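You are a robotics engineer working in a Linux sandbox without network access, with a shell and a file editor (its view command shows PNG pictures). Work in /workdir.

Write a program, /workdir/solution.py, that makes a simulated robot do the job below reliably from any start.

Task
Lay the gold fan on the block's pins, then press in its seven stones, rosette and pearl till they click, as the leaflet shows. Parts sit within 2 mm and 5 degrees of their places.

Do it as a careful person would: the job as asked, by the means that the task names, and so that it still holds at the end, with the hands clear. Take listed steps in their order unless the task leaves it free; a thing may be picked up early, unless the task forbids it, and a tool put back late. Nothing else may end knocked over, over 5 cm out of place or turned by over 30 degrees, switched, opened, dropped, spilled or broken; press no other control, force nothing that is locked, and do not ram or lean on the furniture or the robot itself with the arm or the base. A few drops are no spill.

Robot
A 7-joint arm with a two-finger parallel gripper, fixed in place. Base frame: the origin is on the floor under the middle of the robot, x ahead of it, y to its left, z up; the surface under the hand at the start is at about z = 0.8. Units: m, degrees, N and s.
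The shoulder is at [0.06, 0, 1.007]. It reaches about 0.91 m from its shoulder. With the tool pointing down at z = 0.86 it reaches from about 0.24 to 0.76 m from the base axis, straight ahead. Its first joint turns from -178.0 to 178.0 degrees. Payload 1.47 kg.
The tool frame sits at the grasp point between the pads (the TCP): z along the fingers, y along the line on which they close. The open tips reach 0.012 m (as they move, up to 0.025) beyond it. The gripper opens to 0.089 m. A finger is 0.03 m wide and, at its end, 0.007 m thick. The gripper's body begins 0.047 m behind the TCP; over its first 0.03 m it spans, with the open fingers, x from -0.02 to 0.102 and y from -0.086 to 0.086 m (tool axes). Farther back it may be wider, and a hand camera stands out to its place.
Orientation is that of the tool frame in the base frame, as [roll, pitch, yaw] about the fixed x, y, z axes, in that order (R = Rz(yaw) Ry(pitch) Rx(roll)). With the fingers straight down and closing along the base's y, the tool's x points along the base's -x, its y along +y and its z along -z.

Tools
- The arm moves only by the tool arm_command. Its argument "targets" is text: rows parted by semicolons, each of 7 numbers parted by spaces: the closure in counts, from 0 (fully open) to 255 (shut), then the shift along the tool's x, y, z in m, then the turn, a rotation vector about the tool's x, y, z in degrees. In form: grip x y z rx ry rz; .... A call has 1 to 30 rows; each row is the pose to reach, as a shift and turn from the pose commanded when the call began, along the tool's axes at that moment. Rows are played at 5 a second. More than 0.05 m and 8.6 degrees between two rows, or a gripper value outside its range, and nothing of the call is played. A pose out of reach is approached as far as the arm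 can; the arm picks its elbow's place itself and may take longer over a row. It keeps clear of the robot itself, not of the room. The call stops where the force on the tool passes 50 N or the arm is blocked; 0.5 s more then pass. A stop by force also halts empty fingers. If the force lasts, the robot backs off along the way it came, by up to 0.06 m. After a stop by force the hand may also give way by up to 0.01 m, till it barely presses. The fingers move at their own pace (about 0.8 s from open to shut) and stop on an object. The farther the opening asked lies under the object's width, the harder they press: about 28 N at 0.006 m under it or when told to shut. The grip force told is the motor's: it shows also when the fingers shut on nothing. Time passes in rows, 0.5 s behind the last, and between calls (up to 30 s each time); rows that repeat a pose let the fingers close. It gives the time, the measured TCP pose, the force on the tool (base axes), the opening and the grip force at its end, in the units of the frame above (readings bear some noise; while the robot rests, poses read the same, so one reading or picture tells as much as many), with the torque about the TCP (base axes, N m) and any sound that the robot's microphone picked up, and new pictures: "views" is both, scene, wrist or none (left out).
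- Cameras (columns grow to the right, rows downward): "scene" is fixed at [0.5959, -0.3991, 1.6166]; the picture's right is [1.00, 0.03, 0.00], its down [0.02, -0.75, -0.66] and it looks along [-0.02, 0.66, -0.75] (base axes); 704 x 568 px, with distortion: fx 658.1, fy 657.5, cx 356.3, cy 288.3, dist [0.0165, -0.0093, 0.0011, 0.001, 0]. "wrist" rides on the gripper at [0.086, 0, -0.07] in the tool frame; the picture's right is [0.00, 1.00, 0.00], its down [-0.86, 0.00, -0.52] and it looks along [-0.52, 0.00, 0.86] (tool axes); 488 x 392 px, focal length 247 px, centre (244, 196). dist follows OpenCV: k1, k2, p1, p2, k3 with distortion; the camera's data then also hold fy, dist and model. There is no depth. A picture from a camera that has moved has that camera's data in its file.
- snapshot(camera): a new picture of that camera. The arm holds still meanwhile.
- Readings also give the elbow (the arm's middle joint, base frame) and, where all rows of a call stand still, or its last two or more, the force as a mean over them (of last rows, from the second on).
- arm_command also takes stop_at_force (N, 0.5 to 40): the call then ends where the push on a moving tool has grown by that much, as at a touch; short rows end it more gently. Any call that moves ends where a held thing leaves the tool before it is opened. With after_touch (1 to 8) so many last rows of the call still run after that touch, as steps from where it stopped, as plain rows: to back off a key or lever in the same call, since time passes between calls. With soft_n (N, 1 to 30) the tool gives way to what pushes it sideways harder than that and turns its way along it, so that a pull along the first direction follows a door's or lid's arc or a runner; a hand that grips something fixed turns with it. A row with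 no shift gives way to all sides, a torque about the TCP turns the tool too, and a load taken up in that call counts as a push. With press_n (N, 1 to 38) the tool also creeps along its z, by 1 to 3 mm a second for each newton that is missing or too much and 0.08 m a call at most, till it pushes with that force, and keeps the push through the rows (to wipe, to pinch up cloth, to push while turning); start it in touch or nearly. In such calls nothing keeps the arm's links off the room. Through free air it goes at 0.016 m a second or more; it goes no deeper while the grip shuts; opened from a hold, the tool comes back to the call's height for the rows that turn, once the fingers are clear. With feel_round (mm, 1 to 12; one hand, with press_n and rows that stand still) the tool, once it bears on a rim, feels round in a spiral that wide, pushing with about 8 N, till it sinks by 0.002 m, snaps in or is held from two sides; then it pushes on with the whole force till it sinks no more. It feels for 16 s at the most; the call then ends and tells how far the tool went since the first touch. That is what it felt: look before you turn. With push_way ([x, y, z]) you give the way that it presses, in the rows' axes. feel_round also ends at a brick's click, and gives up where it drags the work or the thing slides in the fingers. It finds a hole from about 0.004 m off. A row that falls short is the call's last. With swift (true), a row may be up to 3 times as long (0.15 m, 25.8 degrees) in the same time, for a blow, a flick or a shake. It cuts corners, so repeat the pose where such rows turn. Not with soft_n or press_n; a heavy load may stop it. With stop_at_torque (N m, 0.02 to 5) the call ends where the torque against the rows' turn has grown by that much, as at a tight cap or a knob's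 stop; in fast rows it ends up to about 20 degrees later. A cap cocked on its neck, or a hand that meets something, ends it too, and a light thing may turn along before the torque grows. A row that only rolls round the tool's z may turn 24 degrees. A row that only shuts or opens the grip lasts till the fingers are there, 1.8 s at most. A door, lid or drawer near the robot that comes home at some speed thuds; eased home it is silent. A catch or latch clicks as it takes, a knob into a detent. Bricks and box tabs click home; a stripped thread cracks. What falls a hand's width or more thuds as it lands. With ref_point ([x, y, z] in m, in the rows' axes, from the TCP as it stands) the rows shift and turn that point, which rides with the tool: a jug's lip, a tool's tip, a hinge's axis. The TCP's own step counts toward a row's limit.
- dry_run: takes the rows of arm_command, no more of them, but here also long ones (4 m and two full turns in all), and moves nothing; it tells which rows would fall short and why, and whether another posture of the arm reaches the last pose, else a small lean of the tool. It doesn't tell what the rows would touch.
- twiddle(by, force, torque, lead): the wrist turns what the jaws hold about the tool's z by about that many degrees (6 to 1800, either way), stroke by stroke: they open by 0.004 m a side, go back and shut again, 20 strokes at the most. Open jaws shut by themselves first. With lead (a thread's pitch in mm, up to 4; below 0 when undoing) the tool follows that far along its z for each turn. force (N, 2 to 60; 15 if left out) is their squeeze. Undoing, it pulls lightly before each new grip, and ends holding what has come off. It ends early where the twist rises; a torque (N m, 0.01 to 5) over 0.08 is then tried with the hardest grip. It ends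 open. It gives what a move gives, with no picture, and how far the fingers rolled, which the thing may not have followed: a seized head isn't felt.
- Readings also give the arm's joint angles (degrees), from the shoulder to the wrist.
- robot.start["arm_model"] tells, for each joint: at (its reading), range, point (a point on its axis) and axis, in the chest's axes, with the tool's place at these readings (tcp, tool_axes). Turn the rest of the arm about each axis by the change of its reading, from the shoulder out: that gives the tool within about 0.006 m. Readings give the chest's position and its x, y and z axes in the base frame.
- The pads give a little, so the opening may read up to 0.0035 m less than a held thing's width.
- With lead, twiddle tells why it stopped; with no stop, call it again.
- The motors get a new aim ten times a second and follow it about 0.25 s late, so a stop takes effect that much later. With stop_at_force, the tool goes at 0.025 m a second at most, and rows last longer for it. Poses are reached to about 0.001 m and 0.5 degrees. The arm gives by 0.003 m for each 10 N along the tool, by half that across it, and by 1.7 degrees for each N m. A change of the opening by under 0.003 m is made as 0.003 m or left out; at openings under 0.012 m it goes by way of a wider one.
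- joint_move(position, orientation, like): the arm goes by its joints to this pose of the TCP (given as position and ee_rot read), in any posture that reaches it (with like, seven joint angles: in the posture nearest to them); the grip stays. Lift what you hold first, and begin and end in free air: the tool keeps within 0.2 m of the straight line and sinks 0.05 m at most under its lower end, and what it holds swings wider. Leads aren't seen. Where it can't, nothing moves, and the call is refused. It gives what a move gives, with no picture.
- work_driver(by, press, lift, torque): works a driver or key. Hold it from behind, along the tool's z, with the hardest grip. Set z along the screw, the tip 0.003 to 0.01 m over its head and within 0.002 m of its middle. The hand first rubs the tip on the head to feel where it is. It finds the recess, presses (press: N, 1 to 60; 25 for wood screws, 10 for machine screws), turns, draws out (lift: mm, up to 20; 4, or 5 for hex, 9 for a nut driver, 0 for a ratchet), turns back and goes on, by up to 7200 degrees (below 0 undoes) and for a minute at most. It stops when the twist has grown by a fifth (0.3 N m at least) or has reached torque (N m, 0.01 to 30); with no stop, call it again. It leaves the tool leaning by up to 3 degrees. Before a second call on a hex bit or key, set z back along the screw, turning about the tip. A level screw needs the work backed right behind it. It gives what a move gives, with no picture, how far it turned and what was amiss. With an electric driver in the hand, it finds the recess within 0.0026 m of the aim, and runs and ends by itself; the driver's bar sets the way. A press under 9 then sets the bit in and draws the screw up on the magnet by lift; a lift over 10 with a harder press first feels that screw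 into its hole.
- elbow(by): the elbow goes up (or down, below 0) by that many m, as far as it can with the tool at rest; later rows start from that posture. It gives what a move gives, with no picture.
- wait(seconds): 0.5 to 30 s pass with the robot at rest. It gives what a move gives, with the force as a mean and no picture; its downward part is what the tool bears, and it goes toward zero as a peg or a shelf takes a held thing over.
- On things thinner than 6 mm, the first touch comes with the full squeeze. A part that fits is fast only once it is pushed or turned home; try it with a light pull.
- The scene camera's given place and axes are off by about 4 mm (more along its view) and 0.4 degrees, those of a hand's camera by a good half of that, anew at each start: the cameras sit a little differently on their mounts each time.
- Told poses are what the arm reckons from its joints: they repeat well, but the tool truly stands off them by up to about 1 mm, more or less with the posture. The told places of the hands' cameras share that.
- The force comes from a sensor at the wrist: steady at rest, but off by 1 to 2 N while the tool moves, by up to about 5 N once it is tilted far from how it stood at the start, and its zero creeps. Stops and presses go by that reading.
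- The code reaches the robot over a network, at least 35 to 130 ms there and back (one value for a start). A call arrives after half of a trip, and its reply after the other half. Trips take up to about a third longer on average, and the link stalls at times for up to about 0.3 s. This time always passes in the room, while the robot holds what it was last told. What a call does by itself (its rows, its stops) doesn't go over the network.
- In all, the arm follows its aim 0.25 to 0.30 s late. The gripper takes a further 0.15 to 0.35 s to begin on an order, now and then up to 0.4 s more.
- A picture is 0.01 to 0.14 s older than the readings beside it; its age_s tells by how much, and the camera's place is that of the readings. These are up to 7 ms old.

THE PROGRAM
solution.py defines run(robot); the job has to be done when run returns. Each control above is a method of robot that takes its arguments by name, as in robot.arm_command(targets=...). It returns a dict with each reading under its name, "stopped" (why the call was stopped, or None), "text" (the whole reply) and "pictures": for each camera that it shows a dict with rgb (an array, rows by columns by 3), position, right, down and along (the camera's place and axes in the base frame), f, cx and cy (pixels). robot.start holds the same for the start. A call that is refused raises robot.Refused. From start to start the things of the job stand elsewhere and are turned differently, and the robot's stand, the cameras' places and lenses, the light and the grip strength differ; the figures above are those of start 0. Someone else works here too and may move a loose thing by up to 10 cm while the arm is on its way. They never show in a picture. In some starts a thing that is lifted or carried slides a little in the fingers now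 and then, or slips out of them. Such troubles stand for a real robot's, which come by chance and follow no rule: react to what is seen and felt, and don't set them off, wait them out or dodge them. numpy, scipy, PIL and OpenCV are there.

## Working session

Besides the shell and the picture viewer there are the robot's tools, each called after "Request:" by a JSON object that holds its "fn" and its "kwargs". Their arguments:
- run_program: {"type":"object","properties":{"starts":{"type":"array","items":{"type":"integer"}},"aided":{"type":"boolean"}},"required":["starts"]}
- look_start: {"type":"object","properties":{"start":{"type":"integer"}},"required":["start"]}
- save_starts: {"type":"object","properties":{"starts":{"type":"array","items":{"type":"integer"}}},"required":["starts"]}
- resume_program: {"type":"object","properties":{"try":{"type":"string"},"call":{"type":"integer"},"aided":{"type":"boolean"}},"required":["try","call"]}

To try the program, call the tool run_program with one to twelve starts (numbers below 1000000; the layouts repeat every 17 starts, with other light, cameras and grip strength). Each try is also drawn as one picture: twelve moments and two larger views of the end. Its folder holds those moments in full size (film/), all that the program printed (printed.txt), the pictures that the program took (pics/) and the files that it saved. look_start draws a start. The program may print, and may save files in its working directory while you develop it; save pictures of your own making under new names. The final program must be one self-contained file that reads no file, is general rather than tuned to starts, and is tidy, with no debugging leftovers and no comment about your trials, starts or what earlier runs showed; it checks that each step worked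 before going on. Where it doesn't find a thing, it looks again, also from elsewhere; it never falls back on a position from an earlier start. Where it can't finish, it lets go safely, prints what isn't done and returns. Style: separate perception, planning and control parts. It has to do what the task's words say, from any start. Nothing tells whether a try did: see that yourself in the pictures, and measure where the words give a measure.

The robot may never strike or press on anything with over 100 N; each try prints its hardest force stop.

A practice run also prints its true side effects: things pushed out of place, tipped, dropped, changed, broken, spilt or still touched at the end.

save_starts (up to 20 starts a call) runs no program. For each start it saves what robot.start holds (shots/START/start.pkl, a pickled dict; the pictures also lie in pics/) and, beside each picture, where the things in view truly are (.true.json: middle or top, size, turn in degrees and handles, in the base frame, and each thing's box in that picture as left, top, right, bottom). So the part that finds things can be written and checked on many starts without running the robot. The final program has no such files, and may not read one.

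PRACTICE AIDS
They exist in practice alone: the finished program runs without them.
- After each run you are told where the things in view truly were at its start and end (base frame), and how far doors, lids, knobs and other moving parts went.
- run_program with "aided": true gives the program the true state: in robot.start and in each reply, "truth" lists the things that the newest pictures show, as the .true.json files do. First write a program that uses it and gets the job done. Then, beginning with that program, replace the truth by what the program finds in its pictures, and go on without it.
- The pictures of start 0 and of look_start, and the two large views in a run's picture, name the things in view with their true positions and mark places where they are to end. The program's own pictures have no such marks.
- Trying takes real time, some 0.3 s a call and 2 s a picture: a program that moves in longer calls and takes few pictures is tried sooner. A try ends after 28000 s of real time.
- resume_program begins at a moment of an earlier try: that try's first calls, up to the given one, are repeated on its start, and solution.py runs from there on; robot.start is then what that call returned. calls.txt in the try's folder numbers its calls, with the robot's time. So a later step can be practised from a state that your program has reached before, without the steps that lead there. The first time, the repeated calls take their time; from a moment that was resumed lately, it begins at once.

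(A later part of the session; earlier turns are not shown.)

```bash
cd /workdir; cat src/1_shapes.py src/2_perception.py
```

```text
"""Assemble the fan centrepiece: fan on the pins, seven stones, rosette, pearl.

The file has four parts: shapes (what the things look like), perception (where
they are), planning (how to hold and carry them) and control (doing it).
Lengths are in metres and angles in degrees unless a name says otherwise.
"""
import functools
import itertools
from dataclasses import dataclass

import cv2
import numpy as np
from scipy.ndimage import map_coordinates
from scipy.optimize import least_squares
from scipy.spatial.transform import Rotation

# =============================================================================
# Shapes
# =============================================================================

MM = 1e-3
UP = np.array([0.0, 0.0, 1.0])


def turn(*rotation_vector):
    return Rotation.from_rotvec(rotation_vector, degrees=True).as_matrix()


def wrap(angle, period=360.0):
    return (angle + period / 2) % period - period / 2


def heading(vector):
    return float(np.degrees(np.arctan2(vector[1], vector[0])))


def unit(vectors):
    return vectors / np.maximum(np.linalg.norm(vectors, axis=-1, keepdims=True), 1e-12)


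class Pose:
    """A rigid placement; a @ b chains two, pose(points) maps points outwards."""

    def __init__(self, position=(0.0, 0.0, 0.0), axes=np.eye(3)):
        self.position = np.array(position, float)
        self.axes = np.array(axes, float)

    @classmethod
    def flat(cls, position, yaw=0.0):
        return cls(position, turn(0, 0, yaw))

    def __call__(self, points):
        return np.asarray(points) @ self.axes.T + self.position

    def __matmul__(self, other):
        return Pose(self(other.position), self.axes @ other.axes)

    def local(self, points):
        return (np.asarray(points) - self.position) @ self.axes

    def inverse(self):
        return Pose(self.local(np.zeros(3)), self.axes.T)

    def shifted(self, shift):
        return Pose(self.position + shift, self.axes)

    def varied(self, change):
        """Shifted along and turned about its own axes by the six numbers."""
        return self @ Pose(change[:3], turn(*change[3:]))

    @property
    def yaw(self):
        return heading(self.axes[:, 0])

    @property
    def tilt(self):
        return float(np.degrees(np.arccos(np.clip(self.axes[2, 2], -1, 1))))

    @property
    def angle(self):
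        return float(np.degrees(Rotation.from_matrix(self.axes).magnitude()))


def lathe(profile, centre=(0.0, 0.0), sides=36):
    """Corner points of a solid of revolution, from (radius, height) pairs in mm."""
    angle = np.arange(sides) * 2 * np.pi / sides
    return MM * np.array([[centre[0] + r * np.cos(a), centre[1] + r * np.sin(a), z]
                          for r, z in profile for a in angle])


def box(xs, ys, zs):
    """Corner points of a box, from its bounds in mm."""
    return MM * np.array(list(itertools.product(xs, ys, zs)), float)


def inset(points, corners):
    """How far points lie inside a box, seen from above; negative outside it."""
    low, high = corners.min(axis=0)[:2], corners.max(axis=0)[:2]
    outside = np.maximum(low - points[..., :2], points[..., :2] - high)
    return -np.linalg.norm(np.maximum(outside, 0), axis=-1) - np.minimum(outside.max(axis=-1), 0)


@dataclass(frozen=True, eq=False)
class Kind:
    """A sort of part. Its origin is the middle of its foot."""
    name: str
    hue: float          # of its coloured portion, in the log-chroma plane
    saturation: tuple   # the range that counts as that colour
    solids: tuple       # convex pieces of the coloured portion
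    body: np.ndarray    # points that bound the whole part
    radius: float       # where the fingers hold it
    height: float
    grip_height: float  # of the point on its axis that the pads are to cover
    period: float = 0   # its shape repeats after this turn; 0 if it is round


def cabochon(name, hue, radius, height, saturation=(0.28, 9), fringe=0.2):
    """A domed stone, from sizes in mm; its colour ends by the fringe short of its edge."""
    arc, side = np.linspace(0, np.pi / 2, 8), radius - fringe
    dome = zip(side * np.cos(arc), height - 0.86 * radius * (1 - np.sin(arc)))
    solid = lathe([(side - 0.9, 0), (side, 0.9), *dome])
    body = lathe([(radius, 0), (radius, height - 0.8 * radius), (0.8 * radius, height - 0.3 * radius),
                  (0.3 * radius, height)], sides=12)
    return Kind(name, hue, saturation, (solid,), body, radius * MM, height * MM, 7.8 * MM)


# The fan's sockets, from end to end: centre and radius in mm in the fan's frame.
SOCKETS = [((52 * np.sin(np.radians(24 * index)), 52 * np.cos(np.radians(24 * index))), 9.5 - abs(index))
           for index in range(-3, 4)]
PLATE_TOP, RIM_TOP = 4 * MM, 6.3 * MM
EYELETS = [((x, -8.05), 6.7) for x in (-58, 58)]
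HUB = ((0, 0), 13)


def beyond(points, discs):
    """How far points lie beside the nearest of some discs, seen from above."""
    return np.min([np.linalg.norm(points[..., :2] - np.multiply(centre, MM), axis=-1) - radius * MM
                   for centre, radius in discs], axis=0)


def beyond_plate(points):
    """How far points in the fan's frame lie beside its plate."""
    half_disc = np.maximum(beyond(points, [((0, 0), 63)]), -4.2 * MM - points[..., 1])
    return np.minimum(half_disc, beyond(points, [HUB, *EYELETS]))


def fan_solids():
    rim = np.linspace(-0.0697, np.pi + 0.0697, 48)
    plate = MM * np.array([[59.9 * np.cos(a), 59.9 * np.sin(a), z] for z in (0, 3.7) for a in rim])
    solids = [lathe([(radius, 0), (radius, 3.55)], centre) for centre, radius in EYELETS]
    solids += [plate, lathe([(HUB[1], 0), (HUB[1], 3.7)]), lathe([(8, 3.7), (8, 13), (7, 14)])]
    solids += [lathe([(radius + 3.42, 0), (radius + 3.42, 3.7), (radius + 1.8, 6.3)], centre)
               for centre, radius in SOCKETS]
    return tuple(solids)


def fan_underside():
    disc = lathe([(radius, 0) for radius in range(8, 65, 8)], sides=48)
    return disc[beyond_plate(disc) < 4 * MM]


GOLD_HUE = -77
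RED = cabochon("red stone", 6, 9.5, 16)
PURPLE = cabochon("purple stone", 53, 8.5, 15.3)
BLUE = cabochon("blue stone", 113, 7.5, 14.7)
GREEN = cabochon("green stone", -149, 6.5, 14)
PEARL = cabochon("pearl", 10, 7, 13.4, saturation=(0.065, 0.3), fringe=0)
ROSETTE = Kind("rosette", GOLD_HUE, (0.2, 9), (lathe([(8.75, 10.5), (8.75, 12.3)]),),
               lathe([(16, 0), (8, 0), (16, 9), (8.75, 12)], sides=16), 16 * MM, 12 * MM, 5 * MM, period=30)
FAN = Kind("fan", GOLD_HUE, (0.25, 9), fan_solids(), fan_underside(), 8 * MM, 14 * MM, 8.3 * MM, period=360)
SMALL_KINDS = (RED, PURPLE, BLUE, GREEN, PEARL, ROSETTE)

# The block's origin is on its top, where the middle of the fan's post comes.
BLOCK_HEIGHT = 20 * MM
BLOCK = box((-80, 80), (-29.8, 78.3), (-20, -0.7))
PINS = MM * np.array([[-58.0, -8, 0], [58, -8, 0]])
PIN_RADIUS, PIN_HEIGHT = 3 * MM, 10 * MM
SNAP_TRAVEL = 1.2 * MM   # a part rests this far over its place until it is pressed home
MAT_HEIGHT = 3 * MM
MAT = box((-130, 130), (-60, 60), (-3, 0))
# The leaflet's origin is the middle of its foot; it leans back along its y.
LEAFLET = MM * np.array([[x, y, z] for x in (-210, 210) for y, z in ((-4, 0), (155, 265), (190, 0))])
TABLE_Z = 0.8
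# Round the block, which is screwed to the bench: where the hand has room, where parts
# are sought, and where they may be put down well away from the edges.
HAND_AREA = box((-320, 620), (-380, 190), (0, 0))
BENCH_AREA = box((-340, 620), (-220, 220), (0, 0))
SPARE_AREA = box((-220, 380), (-165, 100), (0, 0))

# The leaflet's steps after the first: each part, and its foot's place in the fan's frame.
ROSETTE_SEAT, PEARL_SEAT = 7.8 * MM, 16.9 * MM
SETTINGS = [((RED, PURPLE, BLUE, GREEN)[abs(index)], MM * np.array([*SOCKETS[3 + index][0], 3.0]))
            for index in (0, 1, -1, 2, -2, 3, -3)]
SETTINGS += [(ROSETTE, UP * ROSETTE_SEAT), (PEARL, UP * PEARL_SEAT)]

# The hand, in the tool's frame.
CAMERA_MOUNT = Pose((85.75 * MM, 0, -71.2 * MM), turn(0, -31.17, 0) @ turn(0, 0, 90))
FULL_OPENING = 89 * MM


def tip_reach(opening):
    """How far the fingertips lie beyond the TCP; the fingers swing on links."""
    link = 55 * MM
    return 25.3 * MM - link + np.sqrt(link ** 2 - (opening / 2 - 8 * MM) ** 2)


def finger_boxes(opening):
    """Pad and holder of each finger."""
    inner, tip = opening / 2 / MM, tip_reach(opening) / MM
    return [box((-15, 15), (side * inner, side * (inner + thick)), (tip - 45, tip - back))
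            for side in (-1, 1) for thick, back in ((7, 0), (17, 13))]


def link_boxes(opening):
    """The links between the fingers and the gripper's body."""
    inner, tip = opening / 2 / MM, tip_reach(opening) / MM
    return [box((-20, 20), (side * inner, side * (inner + wide)), (tip - 75, tip - back))
            for side in (-1, 1) for wide, back in ((22, 30), (44, 48))]


BODY_BOXES = [box((-38, 38), (-56, 56), (-150, -47)),    # gripper
              box((20, 110), (-22, 22), (-110, -47)),    # camera
              box((-68, -38), (-26, 26), (-145, -77)),   # connector box
              box((-55, 55), (-55, 55), (-300, -150))]   # wrist


# =============================================================================
# Perception
# =============================================================================

def hue_axis(hue):
    return np.array([np.cos(np.radians(hue)), np.sin(np.radians(hue))])


def patches(mask, smallest):
    """The outer contours of a mask's patches, in pixel coordinates."""
    contours, tree = cv2.findContours(mask, cv2.RETR_CCOMP, cv2.CHAIN_APPROX_NONE)
    return [contour[:, 0].astype(np.float32) + 0.5 for index, contour in enumerate(contours)
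            if tree[0, index, 3] < 0 and cv2.contourArea(contour) >= smallest]


class View:
    """One picture, white-balanced, with the camera that took it."""

    def __init__(self, picture, opening=None, mount_error=Pose()):
        left, _, right = np.linalg.svd(np.c_[picture["right"], picture["down"], picture["along"]])
        self.told = Pose(picture["position"], left @ right)
        self.camera = self.told @ mount_error
        self.tool = self.told @ CAMERA_MOUNT.inverse()
        self.opening = opening
        self.focal = np.array([picture["f"], picture.get("fy", picture["f"])])
        self.centre = np.array([picture["cx"], picture["cy"]])
        self.radial = np.asarray(picture.get("dist", (0, 0)))[:2]

        rgb = cv2.GaussianBlur(np.asarray(picture["rgb"], np.float32), (0, 0), 0.5)
        self.shape = rgb.shape[:2]
        smooth = cv2.GaussianBlur(rgb, (0, 0), 0.7)
        ratios = np.log(smooth[..., ::2] + 8) - np.log(smooth[..., 1:2] + 8)
        cast = self._colour_cast(ratios[(smooth[..., 1] > 50) & (smooth[..., 1] < 220)][::7])
        ratios -= cast
        self.hue = np.degrees(np.arctan2(ratios[..., 1], ratios[..., 0]))
        self.saturation = np.linalg.norm(ratios, axis=2)
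        self.chroma = (rgb[..., ::2] + 8) * np.exp(-cast) - (rgb[..., 1:2] + 8)
        self.light = rgb.mean(axis=2)

    @staticmethod
    def _colour_cast(ratios):
        """The commonest near-grey colour is taken to be grey."""
        cast = np.zeros(2, np.float32)
        for reach in (0.2, 0.12, 0.07):
            near = ratios[np.linalg.norm(ratios - cast, axis=1) < reach]
            if len(near):
                cast = np.median(near, axis=0)
        return cast

    def _distortion(self, plane):
        square = np.minimum((plane ** 2).sum(axis=-1, keepdims=True), 1.0)
        return 1 + self.radial[0] * square + self.radial[1] * square ** 2

    def project(self, points, camera=None):
        inside = (camera or self.camera).local(points)
        plane = inside[..., :2] / np.maximum(inside[..., 2:], 5 * MM)
        return plane * self._distortion(plane) * self.focal + self.centre

    def on_level(self, pixels, z):
        """Where the pixels' rays meet the height z."""
        plane = (np.asarray(pixels) - self.centre) / self.focal
        plane = plane / self._distortion(plane)
        rays = np.concatenate([plane, np.ones_like(plane[..., :1])], -1) @ self.camera.axes.T
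        length = (z - self.camera.position[2]) / np.minimum(rays[..., 2:], -1e-3)
        return self.camera.position + rays * length

    def silhouette(self, solids, scale=1, grow=0):
        """The mask that convex solids (in the base frame) cover."""
        mask = np.zeros(np.multiply(self.shape, scale), np.uint8)
        for solid in solids:
            corners = np.clip(self.project(solid) * scale - 0.5, -2e4, 2e4)
            cv2.fillConvexPoly(mask, cv2.convexHull(np.round(corners * 16).astype(np.int32)), 1, shift=4)
        return cv2.dilate(mask, np.ones((2 * grow + 1,) * 2, np.uint8)) if grow else mask

    def hidden(self, solids=(), grow=2):
        """The mask of what the fingers and the given solids cover."""
        hand = [] if self.opening is None else finger_boxes(self.opening) + link_boxes(self.opening)
        return self.silhouette([self.tool(piece) for piece in hand] + list(solids), grow=grow)

    def coloured(self, hue, saturation, spread=22):
        return ((np.abs(wrap(self.hue - hue)) < spread) & (self.saturation > saturation[0])
                & (self.saturation < saturation[1])).astype(np.uint8)

    def tone(self, look):
        """An image in which things that look "dark", "bright" or "gold" stand high; gold may glare white."""
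        if look == "gold":
            return self.chroma @ hue_axis(GOLD_HUE) + 1.2 * np.maximum(self.light - 190, 0)
        return self.light if look == "bright" else -self.light

    def gold(self):
        """The mask of gold, with the glare that it surrounds."""
        mask = self.coloured(GOLD_HUE - 8, FAN.saturation, 30)
        hulls = np.zeros_like(mask)
        for patch in patches(cv2.dilate(mask, np.ones((5, 5), np.uint8)), 300):
            cv2.fillConvexPoly(hulls, cv2.convexHull(patch.astype(np.int32)), 1)
        return mask | (hulls & (self.light > 215))

    def tint(self, hue):
        """How strongly thin marks differ from their surroundings by this hue."""
        levels = np.clip(self.chroma + 128.5, 0, 255).astype(np.uint8)
        tint = self.chroma + 128 - np.dstack([cv2.medianBlur(levels[..., c].copy(), 35) for c in (0, 1)])
        off = wrap(np.degrees(np.arctan2(tint[..., 1], tint[..., 0])) - hue)
        return np.linalg.norm(tint, axis=2) * (np.abs(off) < 28)

    def sample(self, image, pixels, order=1, outside=0.0):
        return map_coordinates(image, [pixels[..., 1] - 0.5, pixels[..., 0] - 0.5],
                               order=order, cval=outside)

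    def from_above(self, image, frame, half_size, step, outside=0.0):
        """The image as it lies on the frame's x-y plane (columns along x, rows along y)."""
        xs, ys = (np.arange(-round(h / step), round(h / step) + 1) * step for h in half_size)
        grid = np.stack([*np.meshgrid(xs, ys), np.zeros((len(ys), len(xs)))], -1)
        return self.sample(image.astype(np.float32), self.project(frame(grid)), outside=outside)
< truncated lines 340-620 >
...stones of one colour may touch."""
    offsets = patch - hull_centre(patch)
    side = offsets @ np.linalg.svd(offsets, full_matrices=False)[2][0] > 0
    return patch[side], patch[~side]


def coloured_patches(view, kind, hidden):
    """The patches that have a kind's colour.

    The rosette's thin ring and the pale pearl change much with the light, so each has several masks.
    """
    def cleaned(mask, *operations):
        mask = mask & (1 - hidden)
        for operation in operations:
            mask = cv2.morphologyEx(mask, operation, np.ones((3, 3), np.uint8))
        return patches(mask, 14)

    if kind is ROSETTE:
        tint = view.tint(kind.hue)
        return (cleaned(tint > 9, cv2.MORPH_CLOSE) + cleaned(tint > 24, cv2.MORPH_CLOSE)
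                + cleaned(tint > 7.5, cv2.MORPH_DILATE, cv2.MORPH_CLOSE))
    if kind is PEARL:
        pink, usual = view.coloured(kind.hue, kind.saturation, 28), np.median(view.light[hidden == 0])
        masks = [pink & (view.light > 0.8 * usual), pink & (view.light > 0.45 * usual), pink | (view.light > 215)]
        return [patch for mask in masks for patch in cleaned(mask, cv2.MORPH_OPEN, cv2.MORPH_CLOSE)
                if view.sample(pink, patch, order=0).mean() > 0.25]
    return cleaned(view.coloured(kind.hue, kind.saturation), cv2.MORPH_CLOSE)


def stands_out(view, kind, pose):
    """Whether a coloured patch has the surroundings that such a part would have."""
    def circle(image, radius, height):
        return view.sample(image, view.project(pose(lathe([(radius, height)], sides=24))))

    if kind is ROSETTE:   # a gold ring on a white body
        gold = view.chroma @ hue_axis(GOLD_HUE)
        ring = np.percentile(np.max([circle(gold, radius, 11.5) for radius in (7, 8, 9)], axis=0), 40)
        beside = max(np.percentile(circle(gold, 14, 9), 75), circle(gold, 2.5, 11.5).min())
        return ring > beside + 3 and np.median(circle(view.saturation, 14, 9)) < 0.25
    return (pose.position[2] > TABLE_Z + BLOCK_HEIGHT / 2
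            or np.percentile(circle(view.saturation, 2.3 * kind.radius / MM, kind.height / MM / 2), 40) < 0.25)


def spot_small(view, kind, surface_of, behind=()):
    """(score, pose) of each patch that looks like a part of this kind standing on something.

    surface_of(view, pixel, height) gives the level of what stands under a pixel.
    """
    def match(patch):
        pixel, solid = hull_centre(patch), kind.solids[0]
        pose = centred_on(view, solid, pixel, Pose(UP * surface_of(view, pixel, solid[:, 2].mean())))
        return overlap(patch + 0.5 * unit(patch - pixel), view.project(pose(solid))), pose

    matches, found = [], []
    for patch in coloured_patches(view, kind, view.hidden(behind, grow=2 * (kind is ROSETTE))):
        whole = match(patch)
        split = 0.3 < whole[0] < 0.6 and len(patch) > 60 and kind not in (ROSETTE, PEARL)
        pair = [match(half) for half in halves(patch)] if split else []
        matches += pair if pair and min(score for score, _ in pair) > 0.65 else [whole]
    for score, pose in sorted(matches, key=lambda pair: -pair[0]):
        apart = all(np.linalg.norm(pose.position - other.position) > kind.radius for _, other in found)
        if score > 0.5 and apart and stands_out(view, kind, pose):
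            found.append((score, pose))
    return found


def petal_yaw(view, rosette):
    """The rosette's turn, such that its x axis passes between two petals."""
    angle = np.radians(np.arange(0, 360, 1.5))
    hidden, light = view.hidden(), np.log(view.light + 8)
    radius = (15.6 - 0.9 * np.cos(12 * angle)) * MM
    rim = np.c_[radius * np.cos(angle), radius * np.sin(angle), np.full(len(angle), 6 * MM)]

    def edge_strength(yaw):
        pixels = view.project(Pose.flat(rosette.position, yaw)(rim))
        across = 0.7 * unit(np.roll(pixels, 1, 0) - np.roll(pixels, -1, 0))[:, ::-1] * (1, -1)
        step = view.sample(light, pixels + across) - view.sample(light, pixels - across)
        return (np.tanh(np.abs(step) / 0.15) * (view.sample(hidden, pixels, order=0, outside=1) == 0)).sum()

    yaws = np.arange(0, 30, 2.5)
    wave = sum(edge_strength(yaw) * np.exp(12j * np.radians(yaw)) for yaw in yaws)
    return float(np.degrees(np.angle(wave)) / 12)


# --- What is known about the workplace -----------------------------------------

@dataclass(eq=False)
class Part:
    kind: Kind
    pose: Pose
    trust: float = 1.0      # grows with each sighting, falls when it is missed
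    distance: float = 1.0   # of the camera that gave its pose

    @property
    def grip_point(self):
        return self.pose(UP * self.kind.grip_height)

    @property
    def bottom(self):
        return self.pose.position[2] if self.pose.tilt <= 3 else self.body()[:, 2].min()

    def solids(self):
        return [self.pose(solid) for solid in self.kind.solids]

    def body(self):
        return self.pose(self.kind.body)


def resting(part, bench, tilt=0.0, direction=0.0):
    """The part's pose if it rests where it is with its top tipped in that direction."""
    axes = turn(0, 0, direction) @ turn(0, tilt, 0)
    tipped = Part(part.kind, Pose(part.grip_point - axes @ UP * part.kind.grip_height, axes))
    return tipped.pose.shifted(UP * (bench.level(part.grip_point) - tipped.bottom))


def measure_stone(views, part, bench):
    """A stone may stand upright, propped on an edge or on its head, or lie on its side or its shoulder."""
    def fit_as(tilt, direction, freedom, doubt):
        fit = fit_part(views, part.kind, resting(part, bench, tilt, direction), freedom)
        afloat = bench.afloat(Part(part.kind, fit.pose))
        return fit.closeness - doubt - min((afloat / (8 * MM)) ** 2, 0.25), fit

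    def best(options):
        return max(options, key=lambda option: option[0])

    height = 3 if len(views) > 1 else 0
    options = [fit_as(0, 0, (3, 3, height / 3, 0, 0, 0), 0)]
    if options[0][0] < 0.8:
        free = (height, 3, 3, 10, 0, 0)
        lying = best(fit_as(100, direction, free, 0) for direction in range(0, 360, 30))[1]
        options += [fit_as(tilt, heading(lying.pose.axes[:, 2]), free, 0.04) for tilt in (90, 112)]
    if options[0][0] < 0.8 and height:
        options += [fit_as(tilt, 0, (3, 3, height, 0, 0, 0), doubt) for tilt, doubt in ((0, 0.02), (180, 0.06))]
        propped = fit_as(0, 0, (3, 3, height, 15, 15, 0), 0.07)
        options += [propped] if propped[1].pose.tilt > 10 else []
    return best(options)[1]


def measure_rosette(views, part, bench):
    """The rosette may lie flat or lean on something."""
    fit = fit_part(views, ROSETTE, resting(part, bench), (3, 3, 1 if len(views) > 1 else 0, 0, 0, 0))
    if fit.support < 0.55:
        leaning = max((fit_part(views, ROSETTE, resting(part, bench, 22, direction), (3, 3, 4, 10, 10, 0))
                       for direction in range(0, 360, 45)), key=lambda other: other.support)
        if leaning.support > fit.support + 0.12 and leaning.pose.tilt > 12:
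            return leaning
    fit.pose = Pose.flat(fit.pose.position, petal_yaw(views[-1], fit.pose))
    return fit


def measure_fan(views, part, bench):
    """The fan may lie flat or lean on something."""
    fit = fit_fan(views, part.pose, (4, 4, 1, 1, 1, 3))
    if fit.support < 0.85:
        leaning = max((fit_fan(views, part.pose.varied((0, 0, 0, *tip, 0)), (8, 8, 10, 10, 10, 5))
                       for tip in itertools.product((-12, 0, 12), repeat=2)), key=lambda other: other.support)
        if leaning.support > fit.support + 0.1:
            return leaning
    return fit


def measure(views, part, bench):
    """Fit a loose part to close views, the first of them from above."""
    fit = {FAN: measure_fan, ROSETTE: measure_rosette}.get(part.kind, measure_stone)(views, part, bench)
    afloat = bench.afloat(Part(part.kind, fit.pose))
    if afloat < 3.5 * MM:
        fit.pose = fit.pose.shifted(-UP * afloat)
    return fit


def measure_held(view, held, turned):
    """Fit a held part; the pads fix it across the fingers only. turned says that it may have turned in them."""
    guess = view.tool @ held.pose
    if held.kind is FAN:
        return fit_fan([view], guess, (3, 3, 2, 3, 3, 3))
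    fit = fit_part([view], held.kind, Pose.flat(guess.position, view.tool.yaw), (1.0, 0.3, 0.6, 0, 0, 0))
    twist = wrap(petal_yaw(view, fit.pose) - guess.yaw, 30) if turned and held.kind is ROSETTE else 0
    # A part that has slid down the pads looks as if it had moved towards the camera's side.
    ray, forward = unit(fit.pose.position - view.camera.position), view.tool.axes[:, 0]
    drift = max((fit.pose.position - guess.position) @ forward, 0)
    fit.pose = Pose(fit.pose.position - ray * drift / (ray @ forward), turn(0, 0, twist) @ guess.axes)
    return fit


def turned_round(block):
    return block @ Pose.flat(2 * BLOCK.mean(axis=0) * (1, 1, 0), 180)


def facing_robot(block):
    return block if block.axes[:, 1] @ block.position > 0 else turned_round(block)


class Bench:
    """The things on the bench, as last seen."""

    def __init__(self, block):
        self.block = block
        self.frame = facing_robot(block)   # x along the bench, y away from the robot
        self.leaflet = self.mat = None
        self.loose, self.seated = [], []

    @property
    def fan(self):
        return next((part for part in self.seated + self.loose if part.kind is FAN), None)

    def level(self, points):
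        """The height of the surface under points."""
        z = TABLE_Z
        for pose, solid in ((self.mat, MAT), (self.block, BLOCK)):
            if pose:
                z = np.where(inset(pose.local(points), solid) > 0, pose.position[2], z)
        if self.seated:
            flat = self.fan.pose.local(points)
            capped = any(part.kind is ROSETTE for part in self.seated)
            hub_radius, hub_top = (ROSETTE.radius, PEARL_SEAT) if capped else (FAN.radius, ROSETTE_SEAT)
            z = z + np.select([np.linalg.norm(flat[..., :2], axis=-1) < hub_radius,
                               np.abs(beyond(flat, SOCKETS) - 1.8 * MM) < 1.2 * MM, beyond_plate(flat) < 0],
                              [hub_top + SNAP_TRAVEL, RIM_TOP, PLATE_TOP])
        return z

    def surface_of(self, view, pixel, height):
        """The level of what stands under a pixel, which shows a point this high over it."""
        on_block = np.array([PEARL_SEAT + SNAP_TRAVEL, ROSETTE_SEAT + SNAP_TRAVEL, PLATE_TOP, 0])
        for z in (*(self.block.position[2] + on_block), TABLE_Z + MAT_HEIGHT):
            if self.level(view.on_level(pixel, z + height)) >= z - MM:
                return z
        return TABLE_Z

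    def afloat(self, part):
        """How far a part hangs over all that it could rest on; negative if it is sunk under it."""
        levels = self.level(part.body())
        return part.bottom - np.clip(part.bottom, levels.min(), levels.max())

    def on_block(self, part):
        return part.grip_point[2] > self.block.position[2]

    def stands_level(self, part):
        """Whether the part stands upright rather than propped on an edge."""
        foot = part.pose.position
        core, sole = (self.level(foot + lathe([(radius, 0)], sides=12)) for radius in (2, part.kind.radius / MM - 1.5))
        return part.pose.tilt < 8 and abs(foot[2] - core.min()) < 2 * MM and sole.max() < core.min() + MM

    def covers(self, kind=None):
        """Solids in front of which no part of this kind is looked for."""
        solids = [solid for part in self.seated if part.kind is kind for solid in part.solids()]
        if kind is ROSETTE and self.fan:
            solids += map(self.fan.pose, FAN.solids[:len(EYELETS)] if self.seated else FAN.solids)
        return solids + ([self.leaflet(LEAFLET)] if self.leaflet else [])

    def lacks(self, kind):
        """Whether a part of this kind is unaccounted for."""
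        wanted = [FAN, *(other for other, _ in SETTINGS)].count(kind)
        return sum(part.kind is kind for part in self.seated + self.loose) < wanted

    def note_fan(self, view):
        """Bring the loose fan up to date with a view; gives it if it shows."""
        score, pose = spot_fan(view, TABLE_Z, self.covers())
        if pose and inset(self.block.local(pose.position), BLOCK) > -0.05:
            score, pose = max((score, pose), spot_fan(view, self.block.position[2], self.covers()),
                              key=lambda pair: pair[0])
        if score < 0.7 or inset(self.frame.local(pose.position), BENCH_AREA) < 0:
            return None
        if not self.fan:
            self.loose.append(Part(FAN, pose))
        self.fan.pose = pose
        return self.fan

    def note(self, view):
        """Bring the small loose parts up to date with a view; gives those that show."""
        sighted = []
        for kind in SMALL_KINDS:
            for score, pose in spot_small(view, kind, self.surface_of, self.covers(kind)):
                distance = np.linalg.norm(pose.position - view.camera.position)
                if inset(self.frame.local(pose.position), BENCH_AREA) < 0 or distance > 0.55:
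                    continue
                part = self.nearest(kind, pose.position, 12 * MM)
                if not part and self.on_block(Part(kind, pose)) and not self.lacks(kind):
                    continue
                if not part:
                    part = Part(kind, pose, trust=0.0)
                    self.loose.append(part)
                part.trust = min(part.trust + score ** 3, 2.0)
                if distance < part.distance + 0.02 or np.linalg.norm(pose.position - part.pose.position) > 6 * MM:
                    part.pose, part.distance = pose, distance
                sighted.append(part)
        hidden = view.hidden([self.block(BLOCK), *self.covers()], grow=8)
        for part in self.loose:
            middle = part.pose(UP * part.kind.height / 2)
            if (part.kind in SMALL_KINDS and part not in sighted and np.linalg.norm(middle - view.camera.position) < 0.35
                    and not view.sample(hidden, view.project(middle[None]), order=0, outside=1)[0]):
                part.trust /= 3
        self.loose = [part for part in self.loose if part.trust > 0.1]
        return sighted

    def forget(self, part):
        self.loose = [other for other in self.loose if other is not part]

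    def nearest(self, kind, point, within):
        near = [part for part in self.loose
                if part.kind is kind and np.linalg.norm((part.pose.position - point)[:2]) < within]
        return min(near, key=lambda part: np.linalg.norm(part.pose.position - point), default=None)

    def likeliest(self, kind, point):
        """The part of a kind to take next: one that has fallen on the block, else the nearest sure one."""
        return max((part for part in self.loose if part.kind is kind), default=None,
                   key=lambda part: (self.on_block(part), min(part.trust, 0.8),
                                     -np.linalg.norm(part.pose.position - point)))
```

```bash
cd /workdir; sed -n 112,400p src/2_perception.py
```

```text
        """The image as it lies on the frame's x-y plane (columns along x, rows along y)."""
        xs, ys = (np.arange(-round(h / step), round(h / step) + 1) * step for h in half_size)
        grid = np.stack([*np.meshgrid(xs, ys), np.zeros((len(ys), len(xs)))], -1)
        return self.sample(image.astype(np.float32), self.project(frame(grid)), outside=outside)


# --- Fitting a known shape to its edges --------------------------------------

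@dataclass
class Edges:
    """Points of a shape's outline, with the edge found for each in a view."""
    points: np.ndarray
    pixels: np.ndarray
    normals: np.ndarray
    sought: int

    def misfit(self, view, pose, camera=None):
        return ((view.project(pose(self.points), camera) - self.pixels) * self.normals).sum(axis=1)


@dataclass
class Fit:
    pose: Pose
    support: float     # the share of the visible outline that lies on an edge
    count: int         # and how many points that is
    shares: list       # the support in each view
    closeness: float   # a smooth form of the support, for comparing poses
    edges: list


def outline(view, solids, pose, spacing=1.5):
    """Evenly spaced points (in the shape's frame) of its outline, their pixels and normals."""
    points, normals = [], []
    for solid in solids:
        pixels = view.project(pose(solid))
        ring = cv2.convexHull(pixels.astype(np.float32), returnPoints=False)[:, 0]
        ring = np.append(ring, ring[0])
        sides = np.diff(pixels[ring], axis=0)
        run = np.r_[0, np.cumsum(np.linalg.norm(sides, axis=1))]
        marks = np.arange(spacing / 2, run[-1], max(spacing, run[-1] / 600))
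        side = np.searchsorted(run, marks) - 1
        share = ((marks - run[side]) / (run[side + 1] - run[side]))[:, None]
        points.append(solid[ring[side]] * (1 - share) + solid[ring[side + 1]] * share)
        normals.append(unit(sides[side][:, ::-1] * (1, -1)))
    points, normals = np.vstack(points), np.vstack(normals)
    pixels = view.project(pose(points))
    keep = np.ones(len(points), bool)
    if len(solids) > 1:
        body = view.silhouette([pose(solid) for solid in solids], scale=4)
        for out in (0.45, 2.5):
            keep &= view.sample(body, (pixels + out * normals) * 4, order=0) == 0
    return points[keep], pixels[keep], normals[keep]


def find_edges(view, solids, pose, look, hidden, reach, lowest):
    """Search across the outline for where the shape's look ends.

    look is a hue or the name of a tone. Outline points under the height lowest are
    left out: the foot of a shiny wall mirrors the ground and has no clear edge.
    """
    points, pixels, normals = outline(view, solids, pose)
    keep = points[:, 2] >= lowest
    for out in (-2, 0, 2):
        keep &= view.sample(hidden, pixels + out * normals, order=0, outside=1) == 0
    points, pixels, normals = points[keep], pixels[keep], normals[keep]
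    steps = np.arange(-reach - 0.75, reach + 0.76, 0.25)
    across = pixels[:, None] + steps[:, None] * normals[:, None]
    if isinstance(look, str):
        profile = view.sample(view.tone(look), across, order=3)
    else:
        colours = np.stack([view.sample(view.chroma[..., c], across, order=3) for c in (0, 1)], -1)
        own = hue_axis(look)
        strength = np.maximum((colours[:, :len(steps) // 2] @ own).max(axis=1, initial=0), 8)
        contrast = unit(strength[:, None] * own - colours[:, -4:].mean(axis=1))
        profile = (colours * contrast[:, None]).sum(axis=2)
    fall = profile[:, :-4] - profile[:, 4:]
    peak = np.clip(fall.argmax(axis=1), 1, fall.shape[1] - 2)
    before, top, after = (fall[np.arange(len(peak)), peak + k] for k in (-1, 0, 1))
    offset = steps[peak + 2] + 0.125 * (before - after) / np.minimum(before - 2 * top + after, -1e-6)
    found = (top > 2.5) & (top >= before) & (top >= after)
    return Edges(points[found], (pixels + offset[:, None] * normals)[found], normals[found], len(points))


def fit_shape(views, solids, guess, look, freedom, reaches=(6, 4, 2.5, 2), behind=(), lowest=-1.0):
    """Move a shape from its guess until its outline lies on the views' edges.

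    freedom says how far the guess may be off along (mm) and about (degrees) the
    shape's own axes; behind lists solids that may hide it.
    """
    scale = np.multiply(freedom, (MM, MM, MM, 1, 1, 1))
    masks = [view.hidden(behind) for view in views]
    change = np.zeros(6)
    for reach in reaches:
        edges = [find_edges(view, solids, guess.varied(change * scale), look, mask, reach, lowest)
                 for view, mask in zip(views, masks)]

        def misfit(trial):
            pose = guess.varied(trial * scale)
            return np.concatenate([found.misfit(view, pose) for view, found in zip(views, edges)])

        for tolerance in (reach / 2, reach / 4, reach / 6, reach / 6):
            errors = misfit(change)
            slopes = np.stack([misfit(change + step) - errors for step in 0.01 * np.eye(6)], 1) / 0.01
            weighted = slopes / (1 + (errors[:, None] / tolerance) ** 2)
            change -= np.linalg.solve(weighted.T @ slopes + np.eye(6), weighted.T @ errors + change)
    pose = guess.varied(change * scale)
    errors = [np.abs(found.misfit(view, pose)) for view, found in zip(views, edges)]
    counts, sought = [int((each < 0.7).sum()) for each in errors], [max(found.sought, 1) for found in edges]
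    closeness = (1 / (1 + (np.concatenate(errors) / 0.8) ** 2)).sum() / sum(sought)
    return Fit(pose, sum(counts) / sum(sought), sum(counts), list(np.divide(counts, sought)), closeness, edges)


def fit_fan(views, guess, freedom, behind=(), look="gold"):
    return fit_shape(views, FAN.solids, guess, look, freedom, (8, 5, 3, 2, 2), behind, lowest=3.4 * MM)


def fit_part(views, kind, guess, freedom):
    if kind is FAN:
        return fit_fan(views, guess, freedom)
    return fit_shape(views, kind.solids, guess, kind.hue, freedom, (7, 4, 3, 2))


def fit_block(views, guess, freedom, behind=()):
    return fit_shape(views, [BLOCK], guess, "dark", freedom, (12, 7, 4, 2, 2), behind, lowest=-0.8 * MM)


def calibrate_mount(views, fits):
    """The hand camera's error on its mount, from views of the fan lying still.

    Also gives the fan's pose and the largest shift that any view needs to agree.
    """
    mount_scale = np.array([2 * MM] * 3 + [0.25] * 3)
    fan_scale = np.array([10 * MM, 10 * MM, 0.05 * MM, 0.05, 0.05, 5])
    arm_scale = np.array([0.3 * MM] * 3 + [0.05] * 3)
    middle = np.mean([fit.pose.position for fit in fits], axis=0)
    fan = Pose.flat((*middle[:2], TABLE_Z), fits[0].pose.yaw)
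    if np.mean([fit.pose.tilt for fit in fits]) > 1:
        fan_scale[2:5] = 3 * MM, 3, 3

    def unpack(values):
        return (Pose().varied(values[:6] * mount_scale), fan.varied(values[6:12] * fan_scale),
                values[12:].reshape(-1, 6) * arm_scale)

    def misfit(values):
        mount, pose, slacks = unpack(values)
        return np.concatenate([fit.edges[0].misfit(view, pose.varied(slack), view.told @ mount)
                               for view, fit, slack in zip(views, fits, slacks)] + [0.3 * values])

    values = least_squares(misfit, np.zeros(12 + 6 * len(views))).x
    mount, pose, slacks = unpack(least_squares(misfit, values, loss="soft_l1", f_scale=0.3).x)
    return mount, pose, float(np.linalg.norm(slacks[:, :3], axis=1).max())


# --- Finding things ------------------------------------------------------------

def overlap(first, second):
    """Intersection over union of two point sets' convex hulls."""
    first, second = (cv2.convexHull(np.float32(points)) for points in (first, second))
    shared = cv2.intersectConvexConvex(first, second)[0]
    return shared / max(cv2.contourArea(first) + cv2.contourArea(second) - shared, 1e-6)


def hull_centre(pixels):
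    moments = cv2.moments(cv2.convexHull(np.float32(pixels)))
    return np.array([moments["m10"], moments["m01"]]) / max(moments["m00"], 1e-6)


def centred_on(view, solid, pixel, pose):
    """The pose, slid level until the solid's silhouette is centred on the pixel."""
    z = pose(solid)[:, 2].mean()
    pose = pose.shifted(view.on_level(pixel, z) - pose(solid).mean(axis=0))
    for _ in range(2):
        pose = pose.shifted(view.on_level(pixel, z) - view.on_level(hull_centre(view.project(pose(solid))), z))
    return pose


def spot_blocks(view):
    """(score, pose) of each brown patch that is shaped like the block; either end may be the front."""
    mask = cv2.morphologyEx(view.coloured(-32, (0.11, 0.9), 26), cv2.MORPH_OPEN, np.ones((3, 3), np.uint8))
    found = []
    for patch in patches(mask, 400):
        ground = view.on_level(patch, TABLE_Z + BLOCK_HEIGHT / 2)
        _, (width, depth), angle = cv2.minAreaRect(np.float32(ground[:, :2] / MM))
        pose = Pose.flat((0, 0, TABLE_Z + BLOCK_HEIGHT), angle if width > depth else angle + 90)
        pose = centred_on(view, BLOCK, hull_centre(patch), pose)
        score = overlap(patch, view.project(pose(BLOCK)))
        if score > 0.72:
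            found.append((score, pose))
    return found


def best_block(views):
    found = [(score, pose) for view in views for score, pose in spot_blocks(view)
             if 0.3 < np.linalg.norm(pose.position[:2]) < 0.85]
    return max(found, key=lambda pair: pair[0])[1] if found else None


def pins_to_front(view, block):
    """The block's pose, turned end for end if its pins show at the other side."""
    def roughness(pose):
        spots = [view.from_above(np.log(view.light + 8), pose.shifted(pose.axes @ (pin + UP * PIN_HEIGHT / 2)),
                                 (6 * MM, 6 * MM), 0.5 * MM) for pin in PINS]
        return min(spot.std() for spot in spots)

    return max((block, turned_round(block)), key=roughness)


def spot_fan(view, z, behind=()):
    """(score, pose) of the best match of the fan's outline to the gold in a view."""
    step, half = 2 * MM, 50
    mask = view.gold() & (1 - view.hidden(behind))
    template = np.zeros((2 * half + 1,) * 2, np.float32)
    for solid in FAN.solids:
        cv2.fillConvexPoly(template, cv2.convexHull(np.round(solid[:, :2] / step + half).astype(np.int32)), 1)
    best = (0.0, None)
    for patch in patches(mask, 150):
        ground = view.on_level(patch, z + PLATE_TOP)
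        if not 3000 < cv2.contourArea(np.float32(ground[:, :2] / MM)) < 14000:
            continue
        frame = Pose(ground.mean(axis=0))
        gold = view.from_above(mask, frame, (0.15, 0.15), step)
        for yaw in range(0, 360, 3):
            turned = cv2.warpAffine(template, cv2.getRotationMatrix2D((half, half), -yaw, 1), template.shape)
            shared = cv2.matchTemplate(gold, turned, cv2.TM_CCORR)
            _, most, _, place = cv2.minMaxLoc(shared)
            score = most / (gold.sum() + turned.sum() - most)
            if score > best[0]:
                shift = (np.array(place) + half - len(gold) // 2) * step
                best = (score, Pose.flat((*(frame.position[:2] + shift), z), yaw))
    return best


def match_outline(views, frame, half_size, segments, yaws):
    """Where a bright flat shape lies on the frame's plane: (score, pose).

    segments are (start, end, weight) of its edges, which have the bright side on their left.
    """
    step, total, seen = 2 * MM, 0, 0
    for view in views:
        light = view.from_above(np.where(view.hidden(), np.nan, np.log(view.light + 8)),
                                frame, half_size, step, outside=np.nan)
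        slope = np.stack(np.gradient(cv2.GaussianBlur(light, (7, 7), 1.2))[::-1], -1)
        slope /= np.maximum(np.linalg.norm(slope, axis=2, keepdims=True), 0.06)
        total, seen = total + np.nan_to_num(slope), seen + np.isfinite(slope)
    slope = np.float32(total / np.maximum(seen, 1))
    half = int(max(np.linalg.norm(end) for segment in segments for end in segment[:2]) / step) + 2
    best = (0.0, None)
    for yaw in yaws:
        kernel, length = np.zeros((2 * half + 1, 2 * half + 1, 2), np.float32), 0
        for start, end, weight in segments:
            count = int(np.linalg.norm(np.subtract(end, start)) / step)
            line = np.linspace(start, end, count) @ turn(0, 0, yaw)[:2, :2].T
            columns, rows = np.round(line / step).astype(int).T + half
            np.add.at(kernel, (rows, columns), weight * unit(line[-1] - line[0])[::-1] * (-1, 1))
            length += count * (weight > 0)
        score = sum(cv2.filter2D(slope[..., c], -1, kernel[..., c], borderType=cv2.BORDER_CONSTANT)
                    for c in (0, 1)) / length
        _, most, _, place = cv2.minMaxLoc(score)
        if most > best[0]:
            shift = (np.array(place) - np.array(score.shape[::-1]) // 2) * step
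            best = (most, frame @ Pose.flat((*shift, 0), yaw))
    return best


def find_leaflet(views, block):
    """The leaflet stands beside the block; its white foot is a straight edge on the table."""
    half, past = LEAFLET[:, 0].max(), 0.04
    foot = [((-half, 0), (half, 0), 1), ((-half - past, 0), (-half, 0), -1), ((half, 0), (half + past, 0), -1)]
    frame = block @ Pose(BLOCK.mean(axis=0) * (1, 1, 0) - UP * BLOCK_HEIGHT)
    score, pose = match_outline(views, frame, (0.7, 0.13), foot, np.arange(-20, 20.1, 0.5))
    return pose if score > 0.3 else None


def find_mat(views, block):
    corners = [(-0.13, -0.06), (0.13, -0.06), (0.13, 0.06), (-0.13, 0.06)]
    sides = [(corners[k - 1], corners[k], 1) for k in range(4)]
    frame = block.shifted(UP * (MAT_HEIGHT - BLOCK_HEIGHT))
    score, pose = match_outline(views, frame, (0.6, 0.3), sides, np.arange(-30, 30.1, 1.5))
    if score < 0.4:
        return None
    return fit_shape(views, [MAT], pose, "bright", (5, 5, 0, 0, 0, 2), (4, 2.5, 2), lowest=-0.1 * MM).pose


def halves(patch):
    """A patch cut across its longer way; two stones of one colour may touch."""
    offsets = patch - hull_centre(patch)
    side = offsets @ np.linalg.svd(offsets, full_matrices=False)[2][0] > 0
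    return patch[side], patch[~side]
```

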